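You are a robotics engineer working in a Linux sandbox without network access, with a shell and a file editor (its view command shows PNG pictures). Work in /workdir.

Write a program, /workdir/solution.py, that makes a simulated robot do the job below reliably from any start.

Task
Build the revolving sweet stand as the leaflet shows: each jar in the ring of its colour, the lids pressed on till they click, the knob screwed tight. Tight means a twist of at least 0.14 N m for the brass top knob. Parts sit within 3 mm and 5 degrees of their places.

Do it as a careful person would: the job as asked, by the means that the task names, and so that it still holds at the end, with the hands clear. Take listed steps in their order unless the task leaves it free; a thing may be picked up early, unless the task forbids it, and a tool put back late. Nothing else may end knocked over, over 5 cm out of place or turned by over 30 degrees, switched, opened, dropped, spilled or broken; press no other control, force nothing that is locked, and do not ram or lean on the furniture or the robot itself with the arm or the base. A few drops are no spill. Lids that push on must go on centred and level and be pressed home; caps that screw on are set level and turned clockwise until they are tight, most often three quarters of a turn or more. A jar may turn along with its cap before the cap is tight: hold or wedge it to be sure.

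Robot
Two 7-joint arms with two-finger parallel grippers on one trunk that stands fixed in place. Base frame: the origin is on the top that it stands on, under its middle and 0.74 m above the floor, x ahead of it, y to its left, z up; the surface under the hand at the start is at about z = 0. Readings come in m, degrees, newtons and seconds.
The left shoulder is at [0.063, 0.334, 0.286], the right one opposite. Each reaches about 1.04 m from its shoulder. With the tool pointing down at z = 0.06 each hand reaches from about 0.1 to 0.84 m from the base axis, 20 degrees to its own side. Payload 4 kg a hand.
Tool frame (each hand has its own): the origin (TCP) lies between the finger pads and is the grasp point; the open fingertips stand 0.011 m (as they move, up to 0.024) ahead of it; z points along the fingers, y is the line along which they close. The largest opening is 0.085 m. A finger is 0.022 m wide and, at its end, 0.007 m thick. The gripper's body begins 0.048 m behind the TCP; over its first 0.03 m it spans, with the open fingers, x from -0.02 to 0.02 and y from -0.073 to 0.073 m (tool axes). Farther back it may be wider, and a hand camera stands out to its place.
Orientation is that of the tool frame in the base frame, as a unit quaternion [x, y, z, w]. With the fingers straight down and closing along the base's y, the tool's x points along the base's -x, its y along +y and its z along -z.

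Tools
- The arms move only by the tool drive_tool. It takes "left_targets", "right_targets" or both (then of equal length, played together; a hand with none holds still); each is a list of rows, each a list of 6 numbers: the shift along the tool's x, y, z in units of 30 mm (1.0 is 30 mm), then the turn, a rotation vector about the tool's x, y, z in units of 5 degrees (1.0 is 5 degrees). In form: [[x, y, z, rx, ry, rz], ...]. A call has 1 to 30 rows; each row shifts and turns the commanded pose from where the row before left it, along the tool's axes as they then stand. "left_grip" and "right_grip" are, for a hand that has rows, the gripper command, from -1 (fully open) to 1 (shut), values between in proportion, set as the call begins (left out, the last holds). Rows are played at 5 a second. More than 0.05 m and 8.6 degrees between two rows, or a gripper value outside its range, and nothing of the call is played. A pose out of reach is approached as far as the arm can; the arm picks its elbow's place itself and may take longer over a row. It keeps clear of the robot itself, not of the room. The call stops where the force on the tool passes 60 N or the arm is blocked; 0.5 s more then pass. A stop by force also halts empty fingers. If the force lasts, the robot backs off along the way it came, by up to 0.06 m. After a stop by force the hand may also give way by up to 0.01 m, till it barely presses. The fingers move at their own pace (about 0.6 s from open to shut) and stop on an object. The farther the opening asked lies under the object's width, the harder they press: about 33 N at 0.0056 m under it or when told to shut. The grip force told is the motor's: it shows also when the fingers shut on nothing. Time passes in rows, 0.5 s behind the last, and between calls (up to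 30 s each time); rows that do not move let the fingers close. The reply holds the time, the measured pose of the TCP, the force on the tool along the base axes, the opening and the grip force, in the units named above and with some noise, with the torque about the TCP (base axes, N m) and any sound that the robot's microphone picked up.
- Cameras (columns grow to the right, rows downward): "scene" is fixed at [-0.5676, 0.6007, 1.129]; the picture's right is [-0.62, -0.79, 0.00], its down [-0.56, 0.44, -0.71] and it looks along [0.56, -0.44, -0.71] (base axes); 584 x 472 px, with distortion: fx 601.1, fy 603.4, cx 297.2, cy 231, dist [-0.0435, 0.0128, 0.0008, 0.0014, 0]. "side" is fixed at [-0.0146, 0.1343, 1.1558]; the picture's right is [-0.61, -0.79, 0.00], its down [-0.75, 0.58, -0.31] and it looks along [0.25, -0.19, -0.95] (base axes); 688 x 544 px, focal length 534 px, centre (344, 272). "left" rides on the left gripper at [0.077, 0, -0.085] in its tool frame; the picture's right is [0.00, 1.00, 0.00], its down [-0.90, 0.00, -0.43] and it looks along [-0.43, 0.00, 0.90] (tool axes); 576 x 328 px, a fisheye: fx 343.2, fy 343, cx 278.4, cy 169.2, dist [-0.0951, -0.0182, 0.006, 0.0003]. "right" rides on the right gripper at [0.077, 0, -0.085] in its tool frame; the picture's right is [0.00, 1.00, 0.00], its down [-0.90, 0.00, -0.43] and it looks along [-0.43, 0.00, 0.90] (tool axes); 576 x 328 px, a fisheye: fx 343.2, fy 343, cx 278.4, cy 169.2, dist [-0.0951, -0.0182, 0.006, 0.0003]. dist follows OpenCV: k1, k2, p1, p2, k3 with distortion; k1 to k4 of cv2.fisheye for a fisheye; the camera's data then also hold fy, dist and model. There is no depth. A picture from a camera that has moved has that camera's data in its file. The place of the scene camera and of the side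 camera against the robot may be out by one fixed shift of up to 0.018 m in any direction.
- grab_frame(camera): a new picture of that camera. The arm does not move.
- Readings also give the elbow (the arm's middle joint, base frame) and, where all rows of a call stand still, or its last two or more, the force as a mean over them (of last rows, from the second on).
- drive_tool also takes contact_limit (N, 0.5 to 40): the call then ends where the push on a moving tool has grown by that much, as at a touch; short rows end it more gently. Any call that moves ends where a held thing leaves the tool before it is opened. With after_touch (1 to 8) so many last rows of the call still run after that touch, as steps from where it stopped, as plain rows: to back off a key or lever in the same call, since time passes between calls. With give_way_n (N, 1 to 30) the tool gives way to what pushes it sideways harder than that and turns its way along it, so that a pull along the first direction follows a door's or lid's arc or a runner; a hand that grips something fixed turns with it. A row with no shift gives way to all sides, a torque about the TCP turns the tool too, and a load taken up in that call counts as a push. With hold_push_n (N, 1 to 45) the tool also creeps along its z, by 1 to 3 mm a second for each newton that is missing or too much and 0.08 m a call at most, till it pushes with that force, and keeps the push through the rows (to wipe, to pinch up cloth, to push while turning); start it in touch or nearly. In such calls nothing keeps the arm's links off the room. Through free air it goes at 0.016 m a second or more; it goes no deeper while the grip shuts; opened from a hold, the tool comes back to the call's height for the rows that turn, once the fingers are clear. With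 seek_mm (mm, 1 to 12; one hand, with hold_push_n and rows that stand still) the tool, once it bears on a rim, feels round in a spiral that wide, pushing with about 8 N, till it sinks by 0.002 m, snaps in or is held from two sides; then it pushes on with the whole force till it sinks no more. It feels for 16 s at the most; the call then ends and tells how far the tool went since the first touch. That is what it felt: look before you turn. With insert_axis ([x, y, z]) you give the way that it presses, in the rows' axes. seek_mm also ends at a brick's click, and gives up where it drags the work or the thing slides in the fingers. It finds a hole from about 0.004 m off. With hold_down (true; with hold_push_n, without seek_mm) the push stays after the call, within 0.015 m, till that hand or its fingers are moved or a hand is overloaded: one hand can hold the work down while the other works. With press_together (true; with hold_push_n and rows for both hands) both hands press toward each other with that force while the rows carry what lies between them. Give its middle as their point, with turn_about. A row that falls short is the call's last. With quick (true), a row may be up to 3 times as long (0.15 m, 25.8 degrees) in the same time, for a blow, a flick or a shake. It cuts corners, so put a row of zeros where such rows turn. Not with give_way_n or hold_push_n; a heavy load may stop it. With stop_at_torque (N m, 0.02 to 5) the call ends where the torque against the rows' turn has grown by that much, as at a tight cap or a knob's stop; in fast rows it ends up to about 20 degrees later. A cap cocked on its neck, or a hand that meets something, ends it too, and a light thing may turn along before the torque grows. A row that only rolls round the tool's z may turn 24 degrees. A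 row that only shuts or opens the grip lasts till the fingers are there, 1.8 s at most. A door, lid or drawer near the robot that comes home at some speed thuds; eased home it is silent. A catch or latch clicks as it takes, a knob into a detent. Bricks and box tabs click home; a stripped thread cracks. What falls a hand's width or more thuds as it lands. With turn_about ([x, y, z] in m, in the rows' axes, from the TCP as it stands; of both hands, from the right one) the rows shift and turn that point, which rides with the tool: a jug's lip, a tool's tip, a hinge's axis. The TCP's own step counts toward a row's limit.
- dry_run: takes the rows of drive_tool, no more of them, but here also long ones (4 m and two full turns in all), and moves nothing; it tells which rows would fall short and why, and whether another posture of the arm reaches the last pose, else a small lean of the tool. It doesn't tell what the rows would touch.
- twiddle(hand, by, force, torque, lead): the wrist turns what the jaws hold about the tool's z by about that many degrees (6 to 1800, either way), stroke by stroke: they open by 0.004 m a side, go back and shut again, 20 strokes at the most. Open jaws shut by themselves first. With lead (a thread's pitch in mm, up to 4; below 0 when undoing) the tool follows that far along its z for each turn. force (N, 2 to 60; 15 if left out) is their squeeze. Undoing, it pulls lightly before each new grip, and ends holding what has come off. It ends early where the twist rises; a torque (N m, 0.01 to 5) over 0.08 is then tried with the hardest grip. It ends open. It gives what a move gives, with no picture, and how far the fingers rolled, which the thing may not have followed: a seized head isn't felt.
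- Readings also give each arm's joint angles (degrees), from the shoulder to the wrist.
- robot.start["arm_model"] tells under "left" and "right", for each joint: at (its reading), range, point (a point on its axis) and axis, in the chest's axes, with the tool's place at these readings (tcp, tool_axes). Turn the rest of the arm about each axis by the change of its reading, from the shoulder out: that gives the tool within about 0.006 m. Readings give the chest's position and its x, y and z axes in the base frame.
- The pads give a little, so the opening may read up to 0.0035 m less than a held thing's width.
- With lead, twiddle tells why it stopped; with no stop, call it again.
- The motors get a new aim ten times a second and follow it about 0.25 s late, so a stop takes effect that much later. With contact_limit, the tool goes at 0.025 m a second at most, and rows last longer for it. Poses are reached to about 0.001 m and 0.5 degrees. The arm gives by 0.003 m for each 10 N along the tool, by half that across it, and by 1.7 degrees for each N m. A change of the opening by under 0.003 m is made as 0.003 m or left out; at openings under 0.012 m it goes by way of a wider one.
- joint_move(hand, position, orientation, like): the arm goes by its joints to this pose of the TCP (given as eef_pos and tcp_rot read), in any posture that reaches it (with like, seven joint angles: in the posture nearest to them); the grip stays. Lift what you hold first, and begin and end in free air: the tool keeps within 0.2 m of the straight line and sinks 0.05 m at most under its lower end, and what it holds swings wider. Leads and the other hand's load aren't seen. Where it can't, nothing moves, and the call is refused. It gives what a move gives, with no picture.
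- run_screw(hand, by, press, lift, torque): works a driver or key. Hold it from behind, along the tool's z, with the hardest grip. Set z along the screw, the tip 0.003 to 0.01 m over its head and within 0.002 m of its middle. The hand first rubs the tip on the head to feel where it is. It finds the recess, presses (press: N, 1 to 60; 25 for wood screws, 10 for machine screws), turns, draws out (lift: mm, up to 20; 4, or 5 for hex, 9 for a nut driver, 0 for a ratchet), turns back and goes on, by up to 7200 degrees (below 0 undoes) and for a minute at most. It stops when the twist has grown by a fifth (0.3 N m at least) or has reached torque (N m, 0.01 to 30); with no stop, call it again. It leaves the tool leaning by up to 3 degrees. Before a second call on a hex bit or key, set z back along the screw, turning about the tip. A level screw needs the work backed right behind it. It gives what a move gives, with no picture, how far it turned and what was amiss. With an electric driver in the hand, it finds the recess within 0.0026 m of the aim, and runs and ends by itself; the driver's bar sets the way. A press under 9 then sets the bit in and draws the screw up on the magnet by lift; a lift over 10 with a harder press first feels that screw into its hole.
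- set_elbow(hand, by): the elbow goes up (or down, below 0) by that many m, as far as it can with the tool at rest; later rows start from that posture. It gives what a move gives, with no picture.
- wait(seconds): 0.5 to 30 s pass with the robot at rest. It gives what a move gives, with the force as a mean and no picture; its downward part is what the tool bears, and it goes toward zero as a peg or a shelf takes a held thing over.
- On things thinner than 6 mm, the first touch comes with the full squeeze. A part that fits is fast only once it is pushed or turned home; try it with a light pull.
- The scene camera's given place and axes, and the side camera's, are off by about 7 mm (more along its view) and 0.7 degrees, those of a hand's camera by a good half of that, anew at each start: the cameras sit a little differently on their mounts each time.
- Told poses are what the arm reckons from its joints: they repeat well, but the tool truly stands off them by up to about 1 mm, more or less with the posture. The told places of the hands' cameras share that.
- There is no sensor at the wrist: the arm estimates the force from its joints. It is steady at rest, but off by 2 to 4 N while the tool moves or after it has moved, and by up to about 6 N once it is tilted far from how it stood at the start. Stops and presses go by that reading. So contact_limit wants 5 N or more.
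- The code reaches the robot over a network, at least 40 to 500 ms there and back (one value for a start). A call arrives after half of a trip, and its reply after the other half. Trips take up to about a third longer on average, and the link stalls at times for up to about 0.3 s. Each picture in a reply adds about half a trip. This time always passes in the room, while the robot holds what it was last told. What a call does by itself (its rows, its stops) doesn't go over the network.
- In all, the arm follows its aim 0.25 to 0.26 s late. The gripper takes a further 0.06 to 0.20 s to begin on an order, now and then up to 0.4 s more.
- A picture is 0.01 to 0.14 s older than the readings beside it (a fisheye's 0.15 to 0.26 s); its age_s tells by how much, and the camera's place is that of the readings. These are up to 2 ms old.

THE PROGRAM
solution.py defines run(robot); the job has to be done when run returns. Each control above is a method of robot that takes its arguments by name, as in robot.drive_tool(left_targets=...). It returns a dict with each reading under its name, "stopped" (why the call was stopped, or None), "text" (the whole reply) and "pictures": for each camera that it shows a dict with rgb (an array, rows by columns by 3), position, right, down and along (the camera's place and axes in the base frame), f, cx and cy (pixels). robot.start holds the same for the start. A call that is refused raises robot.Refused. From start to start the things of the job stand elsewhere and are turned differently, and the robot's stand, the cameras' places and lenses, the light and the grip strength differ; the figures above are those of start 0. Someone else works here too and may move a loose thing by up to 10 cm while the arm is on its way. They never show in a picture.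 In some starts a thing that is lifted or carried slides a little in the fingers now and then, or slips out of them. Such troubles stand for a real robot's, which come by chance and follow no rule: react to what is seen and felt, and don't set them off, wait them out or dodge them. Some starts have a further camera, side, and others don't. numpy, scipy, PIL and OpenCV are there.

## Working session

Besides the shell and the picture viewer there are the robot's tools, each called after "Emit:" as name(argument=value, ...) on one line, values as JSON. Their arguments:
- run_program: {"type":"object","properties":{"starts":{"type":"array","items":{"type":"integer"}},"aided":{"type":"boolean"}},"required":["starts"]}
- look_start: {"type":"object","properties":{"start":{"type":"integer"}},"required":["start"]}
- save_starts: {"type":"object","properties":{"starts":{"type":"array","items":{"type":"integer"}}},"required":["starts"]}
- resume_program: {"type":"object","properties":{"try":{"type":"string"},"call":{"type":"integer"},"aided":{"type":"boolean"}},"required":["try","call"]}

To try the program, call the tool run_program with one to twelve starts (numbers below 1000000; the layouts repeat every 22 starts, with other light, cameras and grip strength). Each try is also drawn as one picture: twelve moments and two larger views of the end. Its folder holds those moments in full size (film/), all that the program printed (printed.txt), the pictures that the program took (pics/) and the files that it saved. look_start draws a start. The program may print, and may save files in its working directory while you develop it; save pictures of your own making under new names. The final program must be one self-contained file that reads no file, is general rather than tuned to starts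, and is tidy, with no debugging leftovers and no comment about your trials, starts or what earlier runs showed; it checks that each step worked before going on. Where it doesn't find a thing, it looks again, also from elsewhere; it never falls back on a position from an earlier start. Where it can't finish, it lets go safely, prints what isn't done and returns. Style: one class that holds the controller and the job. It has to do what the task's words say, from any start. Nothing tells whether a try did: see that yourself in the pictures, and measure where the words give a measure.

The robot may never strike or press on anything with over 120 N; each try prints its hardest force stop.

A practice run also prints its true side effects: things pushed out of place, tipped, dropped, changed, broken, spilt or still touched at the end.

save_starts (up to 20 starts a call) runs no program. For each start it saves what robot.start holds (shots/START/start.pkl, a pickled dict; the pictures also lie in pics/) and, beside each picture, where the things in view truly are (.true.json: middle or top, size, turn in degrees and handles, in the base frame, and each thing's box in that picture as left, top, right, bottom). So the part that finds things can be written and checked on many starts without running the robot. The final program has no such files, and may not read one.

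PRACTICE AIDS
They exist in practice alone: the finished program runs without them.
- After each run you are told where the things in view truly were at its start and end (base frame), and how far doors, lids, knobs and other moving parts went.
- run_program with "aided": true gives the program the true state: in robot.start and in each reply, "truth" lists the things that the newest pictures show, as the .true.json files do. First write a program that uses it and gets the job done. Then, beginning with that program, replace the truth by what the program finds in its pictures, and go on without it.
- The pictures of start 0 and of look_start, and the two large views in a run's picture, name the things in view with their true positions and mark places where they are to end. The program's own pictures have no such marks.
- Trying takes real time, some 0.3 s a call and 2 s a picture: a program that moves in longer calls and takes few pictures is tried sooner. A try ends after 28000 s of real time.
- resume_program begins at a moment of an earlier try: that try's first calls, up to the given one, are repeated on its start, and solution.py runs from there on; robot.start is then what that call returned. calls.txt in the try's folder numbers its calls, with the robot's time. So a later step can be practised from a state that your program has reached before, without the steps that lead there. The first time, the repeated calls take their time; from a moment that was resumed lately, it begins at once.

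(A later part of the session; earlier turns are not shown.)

```bash
cd /workdir; cat src/n_job.py src/z_run.py
```

```text
    # ------------------------------------------------------------ taking and setting down

    def plans(self, thing, sources, goals, tilts, lifts, most=12, righting=0.0, onward=0.0):
        """Carries by either hand from one of the sources to one of the goals, the cheapest first.

        A grip like one that was tried before costs more. A toppled thing is gripped across its axis, and swung toward
        upright by righting.
        """
        if not (len(sources) and len(goals)):
            return []
        part, lying, plans = part_of(thing), 0 < thing.lean < np.pi, []
        landed = altered(part, hold=rest_height(thing.kind, thing.lean - righting)) if thing.lean else part
        headings = thing.yaw + np.array([0, np.pi]) if lying else ALL_ROUND
        for hand, arm in self.arms.items():
            room = self.room(self.besides(thing), hand)
            starts = ends(arm, part, sources, np.array(tilts) * DEG, headings, room, True)
            starts.yaw, starts.pitch = thing.yaw, -righting * np.sign(starts.tilt)
            starts.cost[lying * starts.pitch * np.cos(starts.heading - thing.yaw) < 0] = np.inf
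            starts.cost += sum(1.5 * alike(starts, plan) for plan in self.tried if plan.hand == hand)
            if self.askew(thing) and len(sources) == 1:
                starts.cost += 4 * np.abs(np.sin(starts.heading - self.off_board(thing.at)[1]))
            if len(starts.cost):
                finishes = ends(arm, landed, goals, np.unique(starts.tilt + starts.pitch), ALL_ROUND, room, False)
                finishes.onward = onward + np.zeros((len(goals), len(ALL_ROUND)))
                plans += [altered(plan, hand=hand, part=part, thing=thing, goals=goals)
                          for plan in plan_carries(arm, part, starts, finishes, lifts, room, most)]
        return sorted(plans, key=lambda plan: plan.cost)

    def free_spots(self, thing, radius, shunned):
        """Well spread places to set a thing down, off the shunned cylinders. Being among the others, they are on the table."""
        known = [other.at for other in self.things] + [arm.shoulder for arm in self.arms.values()] + self.seen_at
        spots = np.array(list(itertools.product(np.arange(0.1, 0.8, 0.02), np.arange(-0.6, 0.6, 0.02), [0.0])))
        spots = spots[Delaunay(np.array(known)[:, :2]).find_simplex(spots[:, :2]) >= 0]
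        room = self.room(self.besides(thing))
        room.cylinders = np.vstack([room.cylinders, (*self.the("foot").at[:2], 0.12, 0, 0.2), *shunned])
        gap = gaps(spots + 0.005 * UP, radius, room, far=0.2)
        cramped = sum(np.maximum(0.33 - np.linalg.norm((spots - arm.shoulder)[:, :2], axis=1), 0)
                      for arm in self.arms.values())
        worth = np.minimum(gap, 0.05) - 0.3 * cramped - 0.03 * np.abs(spots[:, :2] - (0.35, 0)).sum(1)
        worth[gap < 0.015], chosen = -np.inf, []
        while len(chosen) < 10 and np.isfinite(worth.max(initial=-np.inf)):
            chosen.append(spots[worth.argmax()])
            worth[np.linalg.norm(spots - chosen[-1], axis=1) < 0.09] = -np.inf
        return np.array(chosen).reshape(-1, 3)

    def plans_upright(self, thing, shunned):
        """Carries that swing a toppled thing a quarter turn toward upright, or else lay it where that can be done."""
        spots = self.free_spots(thing, radius_of(altered(thing, lean=thing.lean - np.pi / 2)), shunned)
        if plans := self.plans(thing, thing.at[None], spots, RIGHTING_TILTS, ASIDE_LIFTS, 24, np.pi / 2):
            return plans
        spots = self.free_spots(thing, radius_of(thing), shunned)
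        onward = np.full((len(spots), len(ALL_ROUND)), np.inf)
        for hand, arm in self.arms.items():
            room = self.room(self.besides(thing), hand)
            grips = ends(arm, part_of(thing), spots, np.array(RIGHTING_TILTS) * DEG, ALL_ROUND, room, True)
            np.minimum.at(onward, (grips.spot, way_round(grips.heading + np.pi * (grips.tilt > 0))), grips.cost)
        return self.plans(thing, thing.at[None], spots, TILTS, ASIDE_LIFTS, 24, onward=onward)

    def plans_aside(self, thing, goals=(), shunned=()):
        """Carries to a free spot; with goals, to one from which there is a carry on to them, whose cost is added."""
        if thing.lean:
            return self.plans_upright(thing, shunned)
        part, spots = PARTS[thing.kind], self.free_spots(thing, radius_of(thing), shunned)
        onward = np.full(len(spots), np.inf if len(goals) else 0.0)
        for plan in self.plans(thing, spots, goals, part.tilts[:3], part.lifts, 40):
            onward[plan.source] = min(onward[plan.source], plan.cost)
        best = np.argsort(onward)[:min(np.isfinite(onward).sum(), 5)]
        return self.plans(thing, thing.at[None], spots[best], sorted({*TILTS, *part.tilts}), ASIDE_LIFTS, 24,
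                          onward=onward[best, None])

    def holds(self, plan):
        return abs(self.state[plan.hand + "_opening"] - plan.part.width + 0.001) < 0.0045

    def held_at(self, plan):
        return self.pose(plan.hand)[0] - plan.offset

    def adjusted(self, plan):
        """The plan for where its thing was just seen and for how the arm really stands; none if the way isn't free."""
        arm, room = self.arms[plan.hand], self.room(self.besides(plan.thing), plan.hand)
        tcp = plan.thing.at + grasp_offset(plan.part, plan.heading, plan.tilt)
        if np.linalg.norm(tcp - plan.start) > 0.02 or grasp_gap(plan.part, tcp, plan.axes[0], room, True) < 0.001:
            return None
        joints = steady(arm, self.joints(plan.hand), line(self.pose(plan.hand)[0], tcp, 3))[-1]
        starts = Record(yaw=plan.thing.yaw, **{key: np.array([value]) for key, value in dict(
            spot=0, tilt=plan.tilt, pitch=plan.pitch, heading=plan.heading, tcp=tcp, cost=0.0, joints=joints).items()})
        plans = plan_carries(arm, plan.part, starts, plan.finishes, plan.lifts, room, 6)
        return altered(plan, **vars(min(plans, key=lambda plan: plan.cost))) if plans else None

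    def over_start(self, plan):
        """The posture in which a plan's hand waits over its thing."""
        above, look = approach(plan.start, plan.axes[0])
        return steady(self.arms[plan.hand], plan.joints, np.vstack([line(plan.start, look, 3), line(look, above, 4)]))[-1]

    def confirm(self, view, thing):
        """Finds a thing in the close look that comes before a grip. A toppled one has to lie as it was seen to."""
        if not thing.lean and self.locate([view], thing, around(thing.at, 0.12)):
            return True
        seen = settle([view], thing, cores(self.besides(thing)), 0.006, 8 * DEG * bool(thing.lean))
        thing.at = seen.at
        return seen.fit > (0.25 if thing.lean else 0.45) and seen.share > 0.5

    def take(self, plan):
        """Looks closely at a thing, grips it and carries it to over its goal. Gives the plan as it was done, or none."""
        self.tried.append(plan)
        if not self.reach(plan.hand, self.over_start(plan)):
            return None
        hand, thing, axes = plan.hand, plan.thing, plan.axes[0]
        above, look = approach(plan.start, axes)
        self.grip(hand, jaw_opening(plan.part, True))
        self.drive(hand, [above, look], axes, 0.15)
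        view = self.look(hand)
        self.notice_moves(view, thing)
        found = self.confirm(view, thing)
        if found and part_of(thing) == plan.part and (plan := self.adjusted(plan)):
            self.drive(hand, plan.start + 0.6 * (approach(plan.start, axes)[1] - plan.start), axes, 0.1)
            self.drive(hand, plan.start, axes, 0.03, contact_limit=12)
            if np.linalg.norm(self.pose(hand)[0] - plan.start) < 0.004:
                self.grip(hand, 0)
                if self.holds(plan):
                    return self.carry(plan)
                self.grip(hand, jaw_opening(plan.part, True))
            found = False
        self.drive(hand, [look, above], axes, 0.12)
        if not found:
            self.hunt(thing, fallen=True)
        return None

    def carry(self, plan):
        hand, thing, self.carrying = plan.hand, plan.thing, plan
        plan.origin, plan.offset = thing.at, plan.tcps[-1] - plan.goals[plan.spot]
        stopped = (self.drive(hand, plan.tcps[:TOP + 1], plan.axes[:TOP + 1], 0.12)
                   or self.drive(hand, plan.tcps[TOP + 1:HOVER + 1], plan.axes[TOP + 1:HOVER + 1]))
        thing.at = self.held_at(plan)
        if not stopped and self.holds(plan) and np.linalg.norm(self.pose(hand)[0] - plan.tcps[HOVER]) < 0.01:
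            thing.yaw += plan.turn
            return plan
        self.put_back(plan)
        return None

    def put_back(self, plan):
        """Sets a held thing down where it came from. If it has left the fingers, finds it again."""
        hand, thing = plan.hand, plan.thing
        if self.holds(plan):
            step = np.linalg.norm(plan.tcps[:HOVER + 1] - self.pose(hand)[0], axis=1).argmin()
            if not self.drive(hand, plan.tcps[step::-1], plan.axes[step::-1], 0.15):
                self.drive(hand, plan.start - 0.002 * UP, plan.axes[0], 0.03, contact_limit=8)
        lost = not self.holds(plan)
        self.release(plan, at_height(self.held_at(plan), 0.0) if lost else plan.origin)
        if lost or thing.lean:
            self.hunt(thing, fallen=True)

    def release(self, plan, at):
        self.grip(plan.hand, jaw_opening(plan.part, False))
        self.rise(plan.hand, max(plan.tcps[HOVER, 2], 0.24))
        plan.thing.at, self.carrying = at, None

    def lower(self, plan, goal, limit=8):
        """Lowers a held thing toward its goal until it bears on something. Gives how high over the goal that is."""
        stopped = self.drive(plan.hand, goal - 0.007 * UP + plan.offset, plan.axes[HOVER], 0.03, contact_limit=limit)
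        plan.thing.at = self.held_at(plan)
        return plan.thing.at[2] - goal[2] if stopped else -np.inf

    def set_aside(self, plan):
        """Takes a thing to a free spot."""
        if plan := self.take(plan):
            spot = plan.goals[plan.spot]
            if not self.drive(plan.hand, spot + 0.03 * UP + plan.offset, plan.axes[HOVER], 0.12):
                self.lower(plan, spot)
            if not self.holds(plan):
                return self.put_back(plan)
            self.release(plan, spot)
            if plan.thing.lean:
                self.hunt(plan.thing, fallen=True)

    def make_room(self, point, distance, keep):
        """Takes the nearest loose thing within a distance of a point farther off. Tells whether there was one to take."""
        def apart(thing):
            return np.linalg.norm((thing.at - point)[:2]) - radius_of(thing)

        for thing in sorted(self.loose(), key=apart):
            if thing is not keep and apart(thing) < distance:
                if plans := self.plans_aside(thing, shunned=[(*point[:2], distance, 0, 0.2)]):
                    self.set_aside(plans[0])
                    return True
        return False

    def fetch(self, thing, colours):
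        """Takes a thing to over one of its goals, by way of a free spot where the direct way is poor."""
        part = PARTS[thing.kind]
        for attempt in range(20):
            goals = np.array([self.goal(thing, colour) for colour in colours])
            upright = not (thing.lean or self.askew(thing))
            direct = self.plans(thing, thing.at[None], goals, part.tilts, part.lifts) if upright else []
            cost = direct[0].cost if direct else np.inf
            worthwhile = not direct or (cost > 6 and thing.kind not in ("washer", "turntable"))
            aside = self.plans_aside(thing, goals) if worthwhile else []
            if aside and aside[0].cost + 1 < cost:
                self.set_aside(aside[0])
            elif direct:
                if plan := self.take(direct[0]):
                    return plan
            elif not any(self.make_room(point, distance, thing) for distance in (0.08, 0.14, 0.2)
                         for point in np.roll([thing.at, goals[0]], attempt, 0)):
                break
        raise RuntimeError(f"cannot take the {name_of(thing)} to the stand")

    # ------------------------------------------------------------ the job

    def seat(self, plan, goal):
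        """Lowers a held thing onto its goal, feeling for the opening where it catches. Tells whether it got there."""
        hand, thing, slack = plan.hand, plan.thing, plan.part.slack
        threaded, way = thing.kind in ("washer", "turntable", "sign"), [at_height(goal, thing.at[2])]
        if thing.kind in ("jar", "lid"):
            way.append(goal + 0.03 * UP)
        self.drive(hand, way + plan.offset, plan.axes[HOVER], 0.1)
        for _ in range(4 if threaded else 1):
            high = self.lower(plan, goal, 12 if threaded and thing.at[2] < 0.16 else 8)
            if not self.holds(plan):
                return thing.kind in ("knob", "lid") and self.regrip(plan, goal)
            if high < slack:
                return threaded or high > -0.005
            found = "two sides" in str(self.push_down(hand, 10, seek_mm=5))
            thing.at = self.held_at(plan)
            goal, high = at_height(thing.at, goal[2]), thing.at[2] - goal[2]
            if self.holds(plan) and high < (0.015 if found else slack):
                return True
            if thing.at[2] > SPINDLE_TOP - 0.004:
                break
        return False

    def regrip(self, plan, goal):
        """Feels for a thing that has slid out of the fingers over its goal, and grips it there."""
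        self.grip(plan.hand, jaw_opening(plan.part, False))
        self.drive(plan.hand, goal + plan.offset, plan.axes[HOVER], 0.03, contact_limit=8)
        self.grip(plan.hand, 0)
        plan.thing.at = self.held_at(plan)
        return self.holds(plan) and plan.thing.at[2] < goal[2] + plan.part.slack

    def press_home(self, plan):
        """Presses a lid until it clicks."""
        for force in (16, 28, 42):
            if not self.clicked and self.holds(plan):
                self.push_down(plan.hand, force)
        return self.clicked

    def screw_tight(self, plan):
        """Turns the knob clockwise until the twist has twice risen to the torque asked for."""
        hand, tight = plan.hand, 0
        for turn in range(12):
            torque = KNOB_TORQUE if turn < 9 else 0.7 * KNOB_TORQUE  # fingers that slip never feel the full torque
            reply = self.call("twiddle", hand=hand, by=45 if tight else 360, force=15, torque=torque, lead=KNOB_PITCH)
            self.aims[hand] = self.pose(hand)
            tight = tight + 1 if "torque asked" in str(reply["stopped"]) else 0
            if tight == 2:
                return True
        return False

    def put_on(self, plan, colour):
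        """Seats a held thing, and presses a lid home or screws the knob tight. Tells whether that was felt to work."""
        thing, self.clicked = plan.thing, False
        for _ in range(2):
            if not self.measure_stand([self.look(plan.hand)], thing):
                self.measure_stand([self.look(HANDS[plan.hand == "left"])], thing)
            goal = self.goal(thing, colour)
            if np.linalg.norm((goal - thing.at)[:2]) > 0.025:
                break
            done, self.stand_views = self.seat(plan, goal), []
            if thing.kind == "lid":
                done = abs(thing.at[2] - goal[2]) < 0.012 and self.press_home(plan)
            elif thing.kind == "knob" and done and not self.screw_tight(plan):
                self.release(plan, goal)
                raise RuntimeError("the knob does not get tight")
            if done or not self.holds(plan):
                return done
            self.rise(plan.hand, plan.tcps[HOVER, 2])
            thing.at = self.held_at(plan)
        return False

    def fit(self, thing, colours=(None,)):
        """Puts a thing on the stand: on the spindle, or at the ring of one of these colours."""
        for _ in range(4):
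            plan = self.fetch(thing, colours)
            colour = colours[plan.spot]
            done = self.put_on(plan, colour)
            if done or not self.holds(plan):
                self.release(plan, self.goal(thing, colour) - plan.part.sink * UP)
                thing.fitted, thing.colour = True, colour
                if thing.kind in ("knob", "lid"):  # the twist and the click tell more than a picture
                    self.inspect_stand()
                else:
                    done = self.inspect_stand(thing)
                if done:
                    return
                thing.fitted, thing.at = False, at_height(thing.at, 0.0)
                self.hunt(thing, fallen=True)
            else:
                self.put_back(plan)
            self.inspect_stand()
        raise RuntimeError(f"the {name_of(thing)} does not go on")

    def nearest_loose(self, kind):
        return min(self.every(kind, False), key=lambda thing: np.linalg.norm(thing.at - self.the("foot").at))

    def build(self):
        self.survey()
        self.seen_at = [thing.at for thing in self.things]
        self.inspect_stand()
        self.fit(self.the("washer"))
        for _ in range(8):
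            if not self.make_room(self.the("foot").at, 0.106, self.the("turntable")):
                break
        for kind in ("turntable", "sign", "knob"):
            self.fit(self.the(kind))
        for _ in COLOURS:
            jar = self.nearest_loose("jar")
            self.fit(jar, [jar.colour])
        for _ in COLOURS:
            closed = [lid.colour for lid in self.every("lid", True)]
            self.fit(self.nearest_loose("lid"), [colour for colour in COLOURS if colour not in closed])

    def let_go(self):
        if self.carrying:
            self.rise(self.carrying.hand, self.carrying.tcps[HOVER, 2])
            self.put_back(self.carrying)

    def work(self):
        """Builds the stand, takes the hands clear, and says what is left undone."""
        for step in (self.build, self.let_go, *(partial(self.park, hand) for hand in HANDS)):
            try:
                step()
            except (RuntimeError, self.robot.Refused) as trouble:
                print("Stopped:", trouble)
        undone = [name_of(thing) for thing in self.loose()] if self.seen_at else ["all parts"]
        print("Not done: " + ", ".join(undone) if undone else "The stand is built.")


def run(robot):
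    SweetStand(robot).work()
```

```bash
cd /workdir; cat src/d_see.py
```

```text
# ---------------------------------------------------------------- pictures

def ramp(values, *stops):
    """Rises from 0 to 1 between the first two stops, and falls again between the next two."""
    return np.interp(values, stops, (0, 1, 1, 0)[:len(stops)]).astype(np.float32)


def blur(image, sigma):
    return cv2.GaussianBlur(image, (0, 0), sigma)


def project(view, points):
    """Pixels of points in a fisheye picture."""
    x, y, z = np.moveaxis(np.float32(points - view.eye) @ np.float32(view.axes), -1, 0)
    aside = np.sqrt(x * x + y * y) + 1e-9
    angle = np.arctan2(aside, z)
    scale = angle / aside * np.polyval(view.lens, np.minimum(angle, 1.2) ** 2)
    return np.stack([x * scale * view.focus[0] + view.middle[0], y * scale * view.focus[1] + view.middle[1]], -1)


def sample(image, pixels, method=cv2.INTER_LINEAR):
    """An image's values at a table of pixels; nothing outside the picture."""
    return cv2.remap(image, np.float32(pixels), None, method)


def in_sight(view, points):
    """Which of a table of points a view shows."""
    return sample(view.clear, project(view, points), cv2.INTER_NEAREST) > np.linalg.norm(points - view.eye, axis=-1)


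def told_mount(picture, tcp, tool):
    """A hand camera's place and axes in its tool's frame, as they are told."""
    axes = Rotation.from_matrix(np.array([picture["right"], picture["down"], picture["along"]]).T).as_matrix()
    return tool.T @ (picture["position"] - tcp), tool.T @ axes


def make_view(hand, picture, tcp, tool, opening, machine):
    """A picture with the pose of the hand that took it, and with the robot's own body as cylinders."""
    return Record(hand=hand, rgb=np.float32(picture["rgb"]), tcp=tcp, tool=tool, opening=opening, machine=machine,
                  focus=(float(picture["f"]), float(picture["fy"])), middle=(float(picture["cx"]), float(picture["cy"])),
                  lens=np.float32([*picture["dist"][::-1], 1]))


def aim(view, mount):
    """Places a view's camera on its mount, and finds for each pixel how far its sight is clear of the robot."""
    view.eye, view.axes = view.tcp + view.tool @ mount[0], view.tool @ mount[1]
    view.clear = np.full(view.rgb.shape[:2], 9, np.float32)
    clouds = rim_points(view.machine, 0.003)
    depths = np.linalg.norm(clouds - view.eye, axis=2).min(1)
    for index in np.argsort(-depths):
        paint(view, clouds[index], depths[index])
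    balls, cube = hand_balls(view.opening), list(itertools.product((-1, 1), repeat=3))
    for side, (first, last) in itertools.product((-1, 1), ((0, 8), (4, 16), (12, 20))):
        piece = balls[first:last][balls[first:last, 1] * side > 0]
        paint(view, view.tcp + (piece[:, None, :3] + 0.9 * piece[:, None, 3:] * cube).reshape(-1, 3) @ view.tool.T)


def table_colour(view):
    """The colour of the bare table in a view from high above it."""
    x, y = np.meshgrid(np.arange(0.08, 0.6, 0.01), np.arange(-0.38, 0.38, 0.01))
    colours = sample(view.rgb, project(view, np.dstack([x, y, 0 * x]))).reshape(-1, 3)
    colours = colours[colours.min(1) > 0]
    colours = colours[colours.min(1) >= np.percentile(colours.min(1), 45)]
    colour = np.median(colours[colours.max(1) <= max(250, np.percentile(colours.max(1), 15))], axis=0)
    return colour / colour.mean()


def edge_field(rgb):
    """Edges as the cosine and sine of twice their normal's angle, about 1 long whatever their contrast."""
    smooth = blur(np.sqrt(rgb), 0.7)
    dx, dy = (cv2.Scharr(smooth, cv2.CV_32F, i, 1 - i) / 32 for i in (1, 0))
    xx, yy, xy = (dx * dx).sum(2), (dy * dy).sum(2), (dx * dy).sum(2)
    grain = np.percentile(np.append((xx + yy)[rgb[..., 0] > 0], 0), 40)
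    return np.float32(np.dstack([xx - yy, 2 * xy]) / (2 * blur(xx + yy, 2.5) + 8 * grain + 2e-4)[..., None])


def develop(view, white):
    """Adds to a view its tints, each from 0 to 1, and its edges with their directions."""
    rgb = view.rgb / (1 + (white - 1) * (1 - ramp(view.rgb.min(2), 215, 250))[..., None])
    hue, saturation, value = cv2.split(cv2.cvtColor(blur(np.float32(rgb), 0.6), cv2.COLOR_RGB2HSV))
    hue, plain = (hue + 90) % 360 - 90, value[(saturation < 0.15) & (value > 0.5 * np.percentile(value, 90))]
    value = value / (np.median(plain) if plain.size else 200)
    red = ramp(hue, -20, -10, 6, 12) * ramp(saturation, 0.22, 0.4) * ramp(value, 0.15, 0.3)
    view.tints = {"red": red,
                  "green": ramp(hue, 85, 100, 140, 155) * ramp(saturation, 0.2, 0.35) * ramp(value, 0.1, 0.2),
                  "yellow": ramp(hue, 31, 37, 65, 80) * ramp(saturation, 0.12, 0.35) * ramp(value, 0.15, 0.3),
                  "brown": ramp(hue, -4, 4, 25, 31) * ramp(saturation, 0.1, 0.2) * ramp(-value, -0.75, -0.58) * (1 - red),
                  "wood": ramp(hue, 12, 19, 31, 36) * ramp(saturation, 0.15, 0.27) * ramp(value, 0.3, 0.45),
                  "pale": ramp(-saturation, -0.24, -0.14) * ramp(value, 0.4, 0.6)}
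    view.edges = edge_field(view.rgb)
    view.tints["edge"] = np.minimum(np.linalg.norm(view.edges, axis=2) * 1.5, 1)


def paint(view, points, depth=0.0):
    """Ends a view's clear sight at this depth within the outline of a cloud of points."""
    if (unit(points - view.eye) @ view.axes[:, 2]).min() > 0.1:
        cv2.fillConvexPoly(view.clear, cv2.convexHull(np.int32(project(view, points).round())), float(depth))


def rim_points(cylinders, margin):
    """For each cylinder, points round both its ends."""
    spokes = level(np.arange(16) * np.pi / 8)
    return np.array([np.vstack([(radius + margin) * spokes + (x, y, z) for z in (low, high)])
                     for x, y, radius, low, high in cylinders])


def blank(views, cylinders, margin):
    """Copies of views in which these cylinders are blanked out."""
    views = [altered(view, clear=view.clear.copy()) for view in views]
    for view, points in itertools.product(views, rim_points(cylinders, margin)):
        paint(view, points)
    return views


# ---------------------------------------------------------------- finding things

def top_view(views, xs, ys, tint, height):
    """A tint on a level plane, summed over the views that see each place, and the sum of their weights."""
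    x, y = np.meshgrid(xs, ys)
    points, total, weights = np.dstack([x, y, np.full(x.shape, height)]), 0, 0
    for view in views:
        pixels, distance = project(view, points), np.float32(np.linalg.norm(points - view.eye, axis=2))
        weight = (sample(view.clear, pixels, cv2.INTER_NEAREST) > distance) * (np.float32(view.eye[2] - height) / distance) ** 2
        values = edge_field(sample(view.rgb, pixels)) if tint == "rim" else sample(view.tints[tint], pixels)[..., None]
        total, weights = total + weight[..., None] * values, weights + weight
    return total, weights


def mark_shares(mark, step, total, weights):
    """For each place of a top view, the share of a mark round it that shows the tint. A rim has to run round it."""
    x, y = np.meshgrid(*[np.arange(-int(mark.radii[1] / step) - 1, int(mark.radii[1] / step) + 2)] * 2)
    radius, angle = np.hypot(x, y) - np.array(mark.radii)[:, None, None] / step, 2 * np.arctan2(y, x)
    kernel = ramp(radius[0], -0.5, 0.5) * ramp(-radius[1], -0.5, 0.5)
    kernel /= kernel.sum()
    factors = (np.cos(angle), np.sin(angle)) if mark.tint == "rim" else (1,)
    total = sum(cv2.filter2D(total[..., i], -1, kernel * factor) for i, factor in enumerate(factors))
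    return (total + 0.01 + 0.05 * (mark.weight < 0)) / (cv2.filter2D(weights, -1, kernel) + 0.1)


def vacant(xs, ys, like, room):
    """The places of a top view where a room has space for a thing to stand."""
    x, y = np.meshgrid(xs, ys)
    free = gaps(np.dstack([x, y, np.full(x.shape, like.at[2] + 0.003)]), 0, room) > 0
    radius = PARTS[like.kind].body[0][0] if like.kind in PARTS and not like.lean else 0
    return ndimage.distance_transform_edt(np.pad(free, 1))[1:-1, 1:-1] * (xs[1] - xs[0]) > max(radius - 0.005, 0)


def spot(views, like, room, bounds, step, yaws, count):
    """Copies of a thing at the vacant places within bounds that best fit its marks, with their scores."""
    marks, base = toppled_marks(like) if like.lean else marks_of(like.kind, like.colour), like.at[2]
    rim = max(np.hypot(*mark.offset) + mark.radii[1] for mark in marks)
    xs, ys = (np.arange(low - rim, high + rim, step) for low, high in (bounds[:2], bounds[2:]))
    planes, maps = {}, {}
    for mark in marks:
        if (plane := (mark.tint, mark.height)) not in planes:
            planes[plane] = top_view(views, xs, ys, mark.tint, base + mark.height)
        if plane + mark.radii not in maps:
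            maps[plane + mark.radii] = mark_shares(mark, step, *planes[plane])
    best, turns = np.zeros((2, len(ys), len(xs)), np.float32)
    for yaw in yaws:
        score = 1
        for mark in marks:
            share = maps[(mark.tint, mark.height) + mark.radii]
            shift = np.round(mark.offset @ level(yaw + np.array([0, np.pi / 2]))[:, :2] / step).astype(int)
            share = np.roll(share, -shift[::-1], (0, 1))
            score = score * (np.maximum(share if mark.weight > 0 else 1 - share, 0.02) ** abs(mark.weight))
        best, turns = np.maximum(best, score), np.where(score > best, yaw, turns)
    best = best ** (1 / sum(abs(mark.weight) for mark in marks))
    best *= np.outer((ys >= bounds[2]) & (ys <= bounds[3]), (xs >= bounds[0]) & (xs <= bounds[1])) * vacant(xs, ys, like, room)
    found = []
    for _ in range(count):
        row, column = np.unravel_index(best.argmax(), best.shape)
        found.append(altered(like, at=np.array([xs[column], ys[row], base]), yaw=float(turns[row, column]),
                             score=float(best[row, column])))
        best[np.hypot(xs - xs[column], ys[:, None] - ys[row]) < 0.035] = 0
    return found


def hidden(eye, points, cylinders):
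    """Which points lie in or behind one of the cylinders."""
    rays, cylinders = (eye - points)[:, None], np.reshape(cylinders, (-1, 5))
    apart = points[:, None, :2] - cylinders[:, :2]
    shares = np.sort(np.clip((cylinders[:, 3:] - points[:, None, 2:]) / (rays[..., 2:] + 1e-9), 0, 1), axis=2)
    nearest = -(apart * rays[..., :2]).sum(2) / ((rays[..., :2] ** 2).sum(2) + 1e-12)
    nearest = np.clip(nearest, shares[..., 0], shares[..., 1])
    inside = np.linalg.norm(apart + nearest[..., None] * rays[..., :2], axis=2) < cylinders[:, 2]
    return (inside & (shares[..., 1] > shares[..., 0])).any(1)


def flank_angles(ray, radius):
    """The two angles round an upright cylinder at which it is grazed by the sight from the end of a ray."""
    return np.arctan2(ray[1], ray[0]) + np.array([-1, 1]) * np.arccos(min(radius / np.hypot(*ray[:2]), 1))


def contour(view, profile, centre, outline):
    """Points and directions along the rims and the two flanks of an upright round body, or along its outline only."""
    rims = [(radius, angle, height) for radius, height in profile
            for angle in np.linspace(0, 2 * np.pi, int(20 + 900 * radius), endpoint=False)]
    radii, angles, heights = np.array(rims).T
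    points, directions = centre + radii[:, None] * level(angles) + heights[:, None] * UP, level(angles + np.pi / 2)
    if outline:
        index = cv2.convexHull(project(view, points), returnPoints=False)[:, 0]
        points, directions = points[index], directions[index]
    ray = view.eye - centre
    for (radius, low), (next_radius, high) in zip(profile, profile[1:]):
        if radius == next_radius and (count := int((high - low) * np.hypot(*unit(ray)[:2]) / 0.003)):
            angles = flank_angles(ray, radius)
            heights = low + (np.arange(count) + 0.5) / count * (high - low)
            points = np.vstack([points, *(centre + radius * level(angles)[:, None] + heights[:, None] * UP)])
            directions = np.vstack([directions, np.tile(UP, (2 * count, 1))])
    return points, directions


def edge_fit(view, points, directions, moved):
    """How well a view's edges run along lines, summed over the lines' points, for each moved copy of them."""
    dx, dy = unit(project(view, points + 0.001 * directions) - project(view, points)).T
    edges = sample(view.edges, project(view, moved))
    return edges[..., 0] @ (dy * dy - dx * dx) - edges[..., 1] @ (2 * dx * dy)


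def climb(measure, spans, step):
    """The changes within spans at which measure is highest, found on ever finer grids, and that measure."""
    best, spans = np.zeros(len(spans)), np.array(spans, float)
    counts = np.clip(np.ceil(spans / step), 3, 12 if np.count_nonzero(spans) > 2 else 40).astype(int) * (spans > 0)
    for _ in range(3):
        steps = [np.linspace(-span, span, 2 * count + 1) for span, count in zip(spans, counts)]
        changes = best + np.stack(np.meshgrid(*steps), -1).reshape(-1, len(spans))
        scores = np.concatenate([measure(some) for some in np.array_split(changes, 1 + len(changes) // 800)])
        best, spans, counts = changes[scores.argmax()], spans / np.maximum(counts, 1), np.minimum(counts, 3)
    return best, scores.max()


def round_bodies(thing):
    """The profiles of which a thing is made, each with its place."""
    return [(profile, thing.at + aside * level(thing.yaw + angle)) for profile, aside, angle in PROFILES[thing.kind]]


def cores(things):
    """Cylinders that lie just inside upright things."""
    return [(*at[:2], min(radius, next_radius) - 0.0007, at[2] + low + 0.0005, at[2] + high - 0.0005)
            for thing in things if not thing.lean for profile, at in round_bodies(thing)
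            for (radius, low), (next_radius, high) in zip(profile, profile[1:]) if high > low + 0.001]


def straight_edges(corners, spacing):
    """Points and directions along a chain of corners."""
    lines = [line(a, b, int(np.linalg.norm(b - a) / spacing))[:-1] for a, b in zip(corners, corners[1:])]
    return np.vstack(lines), np.vstack([0 * points + unit(points[-1] - points[0]) for points in lines])


def visible_edges(view, thing, cylinders):
    """Points and directions along the edges of a thing that a view shows, and how many points face it in all."""
    (origin, axes), model = frame_of(thing), altered(thing, at=np.zeros(3), yaw=0.0, lean=0.0)
    own = altered(view, eye=(view.eye - origin) @ axes, axes=axes.T @ view.axes)
    pieces = [contour(own, profile, at, thing.kind in ("foot", "knob", "jar")) for profile, at in round_bodies(model)]
    if thing.kind in CORNERS:
        pieces.append(straight_edges(np.array(CORNERS[thing.kind]), 0.005))
    if thing.kind == "jar" and thing.lean:
        pieces += [straight_edges([radius * level(angle) + height * UP for radius, height in JAR_NECK], 0.0006)
                   for angle in flank_angles(own.eye, JAR_NECK[-1][0])]
    points, directions = (np.vstack(arrays) for arrays in zip(*pieces))
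    facing = ~hidden(own.eye, points, cores([model]))
    points, directions = origin + points @ axes.T, directions @ axes.T
    shown = facing & in_sight(view, points[None])[0] & ~hidden(view.eye, points, cylinders)
    return points[shown], directions[shown], facing.sum()


def settle(views, thing, cylinders, reach, turn=0.0, riders=()):
    """A copy of a thing, shifted and turned to where its edges and those of its riders fit the views best.

    Its fit tells how well they do, from 0 to about 1, and its share how much of them the best view shows.
    """
    edges, share = [], 0.0
    for view in views:
        points, directions, counts = zip(*(visible_edges(view, piece, cylinders) for piece in (thing, *riders)))
        if (count := sum(map(len, points))) >= 8:
            edges.append((view, np.vstack(points), np.vstack(directions)))
            share = max(share, count / sum(counts))
    if not edges:
        return altered(thing, fit=0.0, share=0.0)

    def measure(changes):
        total, angle = 0, changes[:, -1, None, None] / RING_CIRCLE
        for view, points, directions in edges:
            moved = points + changes[:, None] * [1, 1, 0]
            if turn:
                arms = (points - thing.at) * [1, 1, 0]
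                moved += (np.cos(angle) - 1) * arms + np.sin(angle) * np.cross(UP, arms)
            total = total + edge_fit(view, points, directions, moved)
        return total

    step = min(1.3 * np.linalg.norm(points - view.eye, axis=1).mean() / view.focus[0] for view, points, _ in edges)
    change, total = climb(measure, (reach, reach, turn * RING_CIRCLE), step)
    return altered(thing, at=thing.at + change * [1, 1, 0], yaw=thing.yaw + change[2] / RING_CIRCLE,
                   fit=total / sum(len(points) for _, points, _ in edges), share=share)


def pad_edges(view, side):
    """Points and directions along the outline of a finger's pad."""
    inner, tip = side * view.opening / 2, fingertip(view.opening) - 0.0007
    outer = inner + side * 0.0072
    corners = np.array([(0.0105, outer, tip - 0.015), (0.0105, outer, tip), (0.0105, inner, tip),
                        (-0.0105, inner, tip), (-0.0105, inner, tip - 0.02)])
    return straight_edges(view.tcp + corners @ view.tool.T, 0.0008)


def calibrate(views, mounts, told, things, reach):
    """Finds how the cameras sit on their mounts, from the pads nearby and from things that several views show."""
    rays = []  # the view, the direction in its camera's axes, the point, the thing's number and the likely error
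    for view in views:
        for side in (-1, 1):
            points, directions = pad_edges(view, side)
            shift, _ = climb(lambda shifts: edge_fit(view, points, directions, points + (shifts @ view.tool.T)[:, None]),
                             (reach, reach, 0), 0.0004)
            middle = points.mean(0)
            rays.append((view, unit(middle + view.tool @ shift - view.eye) @ view.axes, middle, -1, 0.0004))
        for number, thing in enumerate(things):
            seen = settle([view], thing, cores(other for other in things if other is not thing), reach)
            if seen.fit > 0.3 and seen.share > 0.6:
                rise = UP * (0.08 if thing.kind == "sign" else 0.01)
                rays.append((view, unit(seen.at + rise - view.eye) @ view.axes, thing.at + rise, number, 0.001))

    def mounted(guess):
        return {hand: (told[hand][0] + 0.005 * error[:3], told[hand][1] @ Rotation.from_rotvec(0.008 * error[3:]).as_matrix())
                for hand, error in zip(HANDS, guess[:12].reshape(2, 6))}

    def misses(guess):
        trial, shifts = mounted(guess), np.pad(0.01 * guess[12:].reshape(-1, 2), ((0, 1), (0, 1)))
        return np.concatenate([0.7 * guess] + [
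            np.cross(trial[view.hand][1] @ ray, (point + shifts[number] - view.tcp) @ view.tool - trial[view.hand][0]) / error
            for view, ray, point, number, error in rays])

    guess = least_squares(misses, np.zeros(12 + 2 * len(things)), loss="soft_l1", max_nfev=25).x
    mounts.update(mounted(guess))
    for thing, shift in zip(things, 0.01 * guess[12:].reshape(-1, 2)):
        thing.at = thing.at + np.append(shift, 0)
    for view in views:
        aim(view, mounts[view.hand])


def mark(tint, height, radius, weight=1, hole=-1, offset=(0, 0)):
    """A level disc or ring on a thing that shows a tint, or with a weight under 0 doesn't show it."""
    return Record(tint=tint, height=height, radii=(hole, radius), weight=weight, offset=np.array(offset))


def marks_of(kind, colour):
    """The marks by which a kind of thing is known."""
    if kind == "foot":
        return [mark("red", 0.012, 0.064, 2), mark("red", 0.012, 0.072, hole=0.055), mark("pale", 0.012, 0.1, hole=0.084)]
    if kind == "turntable":
        offsets = RING_CIRCLE * level(np.arange(4) * np.pi / 2)[:, :2]
        return ([mark(tint, 0.011, 0.028, offset=offset) for tint, offset in zip(COLOURS, offsets)]
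                + [mark("pale", 0.011, 0.028)])
    if kind == "board":
        return ([mark("wood", 0.01, 0.03, offset=(along, 0)) for along in (-0.075, -0.025, 0.025, 0.075)]
                + [mark("wood", 0.01, 0.03, -1, offset=offset) for offset in
                   ((0.135, 0), (-0.135, 0), *itertools.product((-0.06, 0.06), (-0.063, 0.063)))])
    if kind == "leaflet":
        print_on = [("red", -0.151, 0.175, 0.01, 1), ("red", -0.05, 0.174, 0.014, 1), ("pale", -0.05, 0.11, 0.018, -1),
                    ("pale", -0.1, 0.035, 0.018, -1), ("edge", 0.1, 0.038, 0.02, 1), ("pale", 0.1, 0.038, 0.02, 1),
                    ("pale", 0.15, 0.11, 0.02, 1), ("pale", -0.17, 0.035, 0.018, 1), ("edge", 0.01, 0.035, 0.018, -1)]
        return [mark(tint, height, radius, weight, offset=(0.097 - 0.577 * height, aside))
                for tint, aside, height, radius, weight in print_on]
    if kind == "sign":
        return [mark("red", 0.085, 0.025, 2, 0.008), mark("red", 0.085, 0.04, -1, 0.03), mark("edge", 0.085, 0.02, -1, 0.011),
                mark("edge", 0.085, 0.029, 1, 0.024), mark("pale", 0.085, 0.06, 0.5, 0.04)]
    if kind == "jar":
        return [mark(colour, 0.052, 0.021), mark(colour, 0.012, 0.02), mark(colour, 0.035, 0.045, -1, 0.03),
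                mark("edge", 0.052, 0.021), mark("pale", 0.035, 0.06, 1, 0.04)]
    if kind == "lid":
        return [mark("rim", 0.0098, 0.0273, 2, 0.0247), mark("rim", 0.026, 0.0095, 1, 0.005), mark("pale", 0.01, 0.03, 2),
                mark("edge", 0.01, 0.044, -1, 0.034)]
    height, radius, hole = (0.012, 0.013, -1) if kind == "knob" else (0.004, 0.015, 0.006)
    return [mark("yellow", height, radius, 2, hole), mark("yellow", height, 0.028, -2, 0.018),
            mark("brown", height, 0.05, -1, 0.03)]


def toppled_marks(thing):
    """The marks by which a toppled thing is known. Its top points along the first axis of their offsets."""
    if thing.kind == "jar":
        return ([mark(thing.colour, 0.03, 0.017, offset=(along, 0)) for along in (-0.013, 0.011)]
                + [mark("edge", 0.03, 0.021)]
                + [mark(thing.colour, 0.027, 0.01, -0.5, offset=offset) for offset in
                   ((0.042, 0), (-0.046, 0), *itertools.product((-0.018, 0.016), (-0.037, 0.037)))])
    if thing.kind == "sign" and thing.lean < np.pi:
        return ([mark("red", 0.027, 0.008, offset=(along, 0)) for along in (-0.062, -0.044, -0.026)]
                + [mark("red", 0.027, 0.009, -0.5, offset=offset) for offset in
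                   ((-0.086, 0), *itertools.product((-0.062, -0.04), (-0.023, 0.023)))]
                + [mark("edge", 0.04, 0.018), mark("red", 0.05, 0.01, -0.5)])
    if thing.kind == "sign":
        return [mark("red", 0.029, 0.025, 2), mark("red", 0.029, 0.04, -1, 0.03), mark("red", 0.07, 0.01),
                mark("edge", 0.029, 0.029, 1, 0.024), mark("pale", 0.029, 0.06, 0.5, 0.04)]
    if thing.kind == "lid":
        return [mark("edge", 0.024, 0.028, 2, 0.017), mark("pale", 0.02, 0.03, 2), mark("edge", 0.02, 0.044, -1, 0.034)]
    return marks_of(thing.kind, thing.colour)


def unseen(kind, colour=None):
    """A thing that is yet to be found. The foot is where the stand is built, so it counts as fitted."""
    return Record(kind=kind, colour=colour, at=np.array([0.3, 0.0, 0.0]), yaw=0.0, lean=0.0, fitted=kind == "foot")


def name_of(thing):
    return f"{thing.colour} {thing.kind}" if thing.colour else thing.kind


def merit(found):
    return found.score + found.fit


def likelihood(found):
    return merit(found) - (TOPPLED[found.kind].doubt if found.lean else 0)


def around(point, reach):
    return point[0] - reach, point[0] + reach, point[1] - reach, point[1] + reach


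def search(views, like, others, room, bounds):
    """Things like this one, standing as high, that the views show within bounds. Other known things are blanked out."""
    middle = np.array([np.mean(bounds[:2]), np.mean(bounds[2:]), 0])
    near = bounds[1] - bounds[0] < 0.3 and min(np.linalg.norm(view.eye - middle) for view in views) < 0.5
    lying, others = 0 < like.lean < np.pi, cores(other for other in others if other.kind != "board")
    turned = like.kind in ("turntable", "board", "leaflet") or (lying and like.kind in ("jar", "sign"))
    places = spot(blank(views, others, 0.004), like, room, bounds, 0.002 if near else 0.004,
                  np.arange(0, 2 * np.pi, 3 * DEG) if turned else (0.0,), 3 if near else 6)
    ways = {"jar": 2, "knob": 12, "lid": 12}.get(like.kind, 1) if lying else 1  # turns that the marks don't tell apart
    reach, turn = (0.008, 15 * DEG) if lying else (0.012 if near else 0.006, 4 * DEG * turned)
    return [settle(views, altered(place, yaw=place.yaw + way * 2 * np.pi / ways), others, reach, turn)
            for place in places if place.score > max(0.4, lying * places[0].score - 0.1) for way in range(ways)]
```

```bash
cd /workdir; rm -rf /tmp/src_016; cp -r src /tmp/src_016; cat dev/ed.py; awk 'length>120 {print FILENAME":"FNR": "length": "$0}' src/*.py; sed -n 183,203p src/b_kin.py
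```

```text
def sub(f,a,b,n=1):
    f='/workdir/src/'+f;s=open(f).read(); assert s.count(a)>=1,(f,a); assert n==0 or s.count(a)==n,(f,a,s.count(a)); open(f,'w').write(s.replace(a,b))
def between(f,a,b,new):
    """replaces from the start of a up to (not including) b"""
    f='/workdir/src/'+f;s=open(f).read();assert s.count(a)==1,(f,a,s.count(a));i=s.index(a);j=s.index(b,i+1) if b else len(s);open(f,'w').write(s[:i]+new+s[j:])
src/b_kin.py:131: 121:             balls += [(*(level(a) * (radius - 0.012) + UP * (low + high) / 2), 0.016) for a in np.arange(16) * np.pi / 8]
src/b_kin.py:210: 128:         return max(np.hypot(radius, end - TOPPLED[thing.kind].hold) for radius, *ends in PARTS[thing.kind].body for end in ends)
src/d_see.py:42: 121:                   focus=(float(picture["f"]), float(picture["fy"])), middle=(float(picture["cx"]), float(picture["cy"])),
src/d_see.py:89: 122:                   "brown": ramp(hue, -4, 4, 25, 31) * ramp(saturation, 0.1, 0.2) * ramp(-value, -0.75, -0.58) * (1 - red),
src/d_see.py:125: 128:         weight = (sample(view.clear, pixels, cv2.INTER_NEAREST) > distance) * (np.float32(view.eye[2] - height) / distance) ** 2
src/d_see.py:171: 127:     best *= np.outer((ys >= bounds[2]) & (ys <= bounds[3]), (xs >= bounds[0]) & (xs <= bounds[1])) * vacant(xs, ys, like, room)
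src/d_see.py:315: 121:             shift, _ = climb(lambda shifts: edge_fit(view, points, directions, points + (shifts @ view.tool.T)[:, None]),
src/d_see.py:326: 126:         return {hand: (told[hand][0] + 0.005 * error[:3], told[hand][1] @ Rotation.from_rotvec(0.008 * error[3:]).as_matrix())
src/d_see.py:332: 126:             np.cross(trial[view.hand][1] @ ray, (point + shifts[number] - view.tcp) @ view.tool - trial[view.hand][0]) / error
src/d_see.py:351: 122:         return [mark("red", 0.012, 0.064, 2), mark("red", 0.012, 0.072, hole=0.055), mark("pale", 0.012, 0.1, hole=0.084)]
src/d_see.py:367: 126:         return [mark("red", 0.085, 0.025, 2, 0.008), mark("red", 0.085, 0.04, -1, 0.03), mark("edge", 0.085, 0.02, -1, 0.011),
src/d_see.py:373: 122:         return [mark("rim", 0.0098, 0.0273, 2, 0.0247), mark("rim", 0.026, 0.0095, 1, 0.005), mark("pale", 0.01, 0.03, 2),
src/m_class.py:173: 121:                 choices.append((cost + 4 * sum(np.linalg.norm(eye - view.eye) < 0.15 for view in earlier), hand, joints))
src/m_class.py:201: 121:         if max(map(merit, found), default=0) < least and (thing.kind != "washer" or self.the("knob")):  # they look alike
src/m_class.py:262: 122:                 for posture in [*SURVEY[::1 if self.joints(hand)[6] > 0 else -1] + np.eye(7)[0] * swing_in * DEG, PARKED]:
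src/m_class.py:284: 121:         calibrate(views, self.mounts, self.told, self.every("foot") + self.every("turntable") + self.every("lid"), 0.003)
src/n_job.py:31: 127:         """Well spread places to set a thing down, off the shunned cylinders. Being among the others, they are on the table."""
src/n_job.py:93: 122:         return steady(self.arms[plan.hand], plan.joints, np.vstack([line(plan.start, look, 3), line(look, above, 4)]))[-1]
src/n_job.py:104: 121:         """Looks closely at a thing, grips it and carries it to over its goal. Gives the plan as it was done, or none."""
src/n_job.py:177: 122:         """Takes the nearest loose thing within a distance of a point farther off. Tells whether there was one to take."""
    front, side = level(thing.yaw), level(thing.yaw + np.pi / 2)
    if thing.kind == "board":
        normals = np.array([front, side, -front, -side, UP])
        points = normals * np.array([0.105, 0.033, 0.105, 0.033, BOARD_TOP])[:, None]
    else:
        normals = np.array([0.866 * front + 0.5 * UP, side, -0.988 * front + 0.15 * UP, -side, UP])
        points = np.array([0.1 * front, 0.212 * side, -0.105 * front, -0.212 * side, 0.268 * UP])
    return np.column_stack([normals, -(normals * (thing.at + points)).sum(1)])


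def rest_height(kind, lean):
    """How high the point lies at which a toppled part is gripped."""
    return max((TOPPLED[kind].hold - height) * np.cos(lean) + radius * np.sin(lean)
               for profile, _, _ in PROFILES[kind] for radius, height in profile)


def frame_of(thing):
    """The middle of a thing's underside and its own axes. A toppled thing's place is the one under its grip point."""
    axes = Rotation.from_euler("yz", [thing.lean, thing.yaw]).as_matrix()
    if thing.lean:
        return thing.at + rest_height(thing.kind, thing.lean) * UP - TOPPLED[thing.kind].hold * axes[:, 2], axes
```

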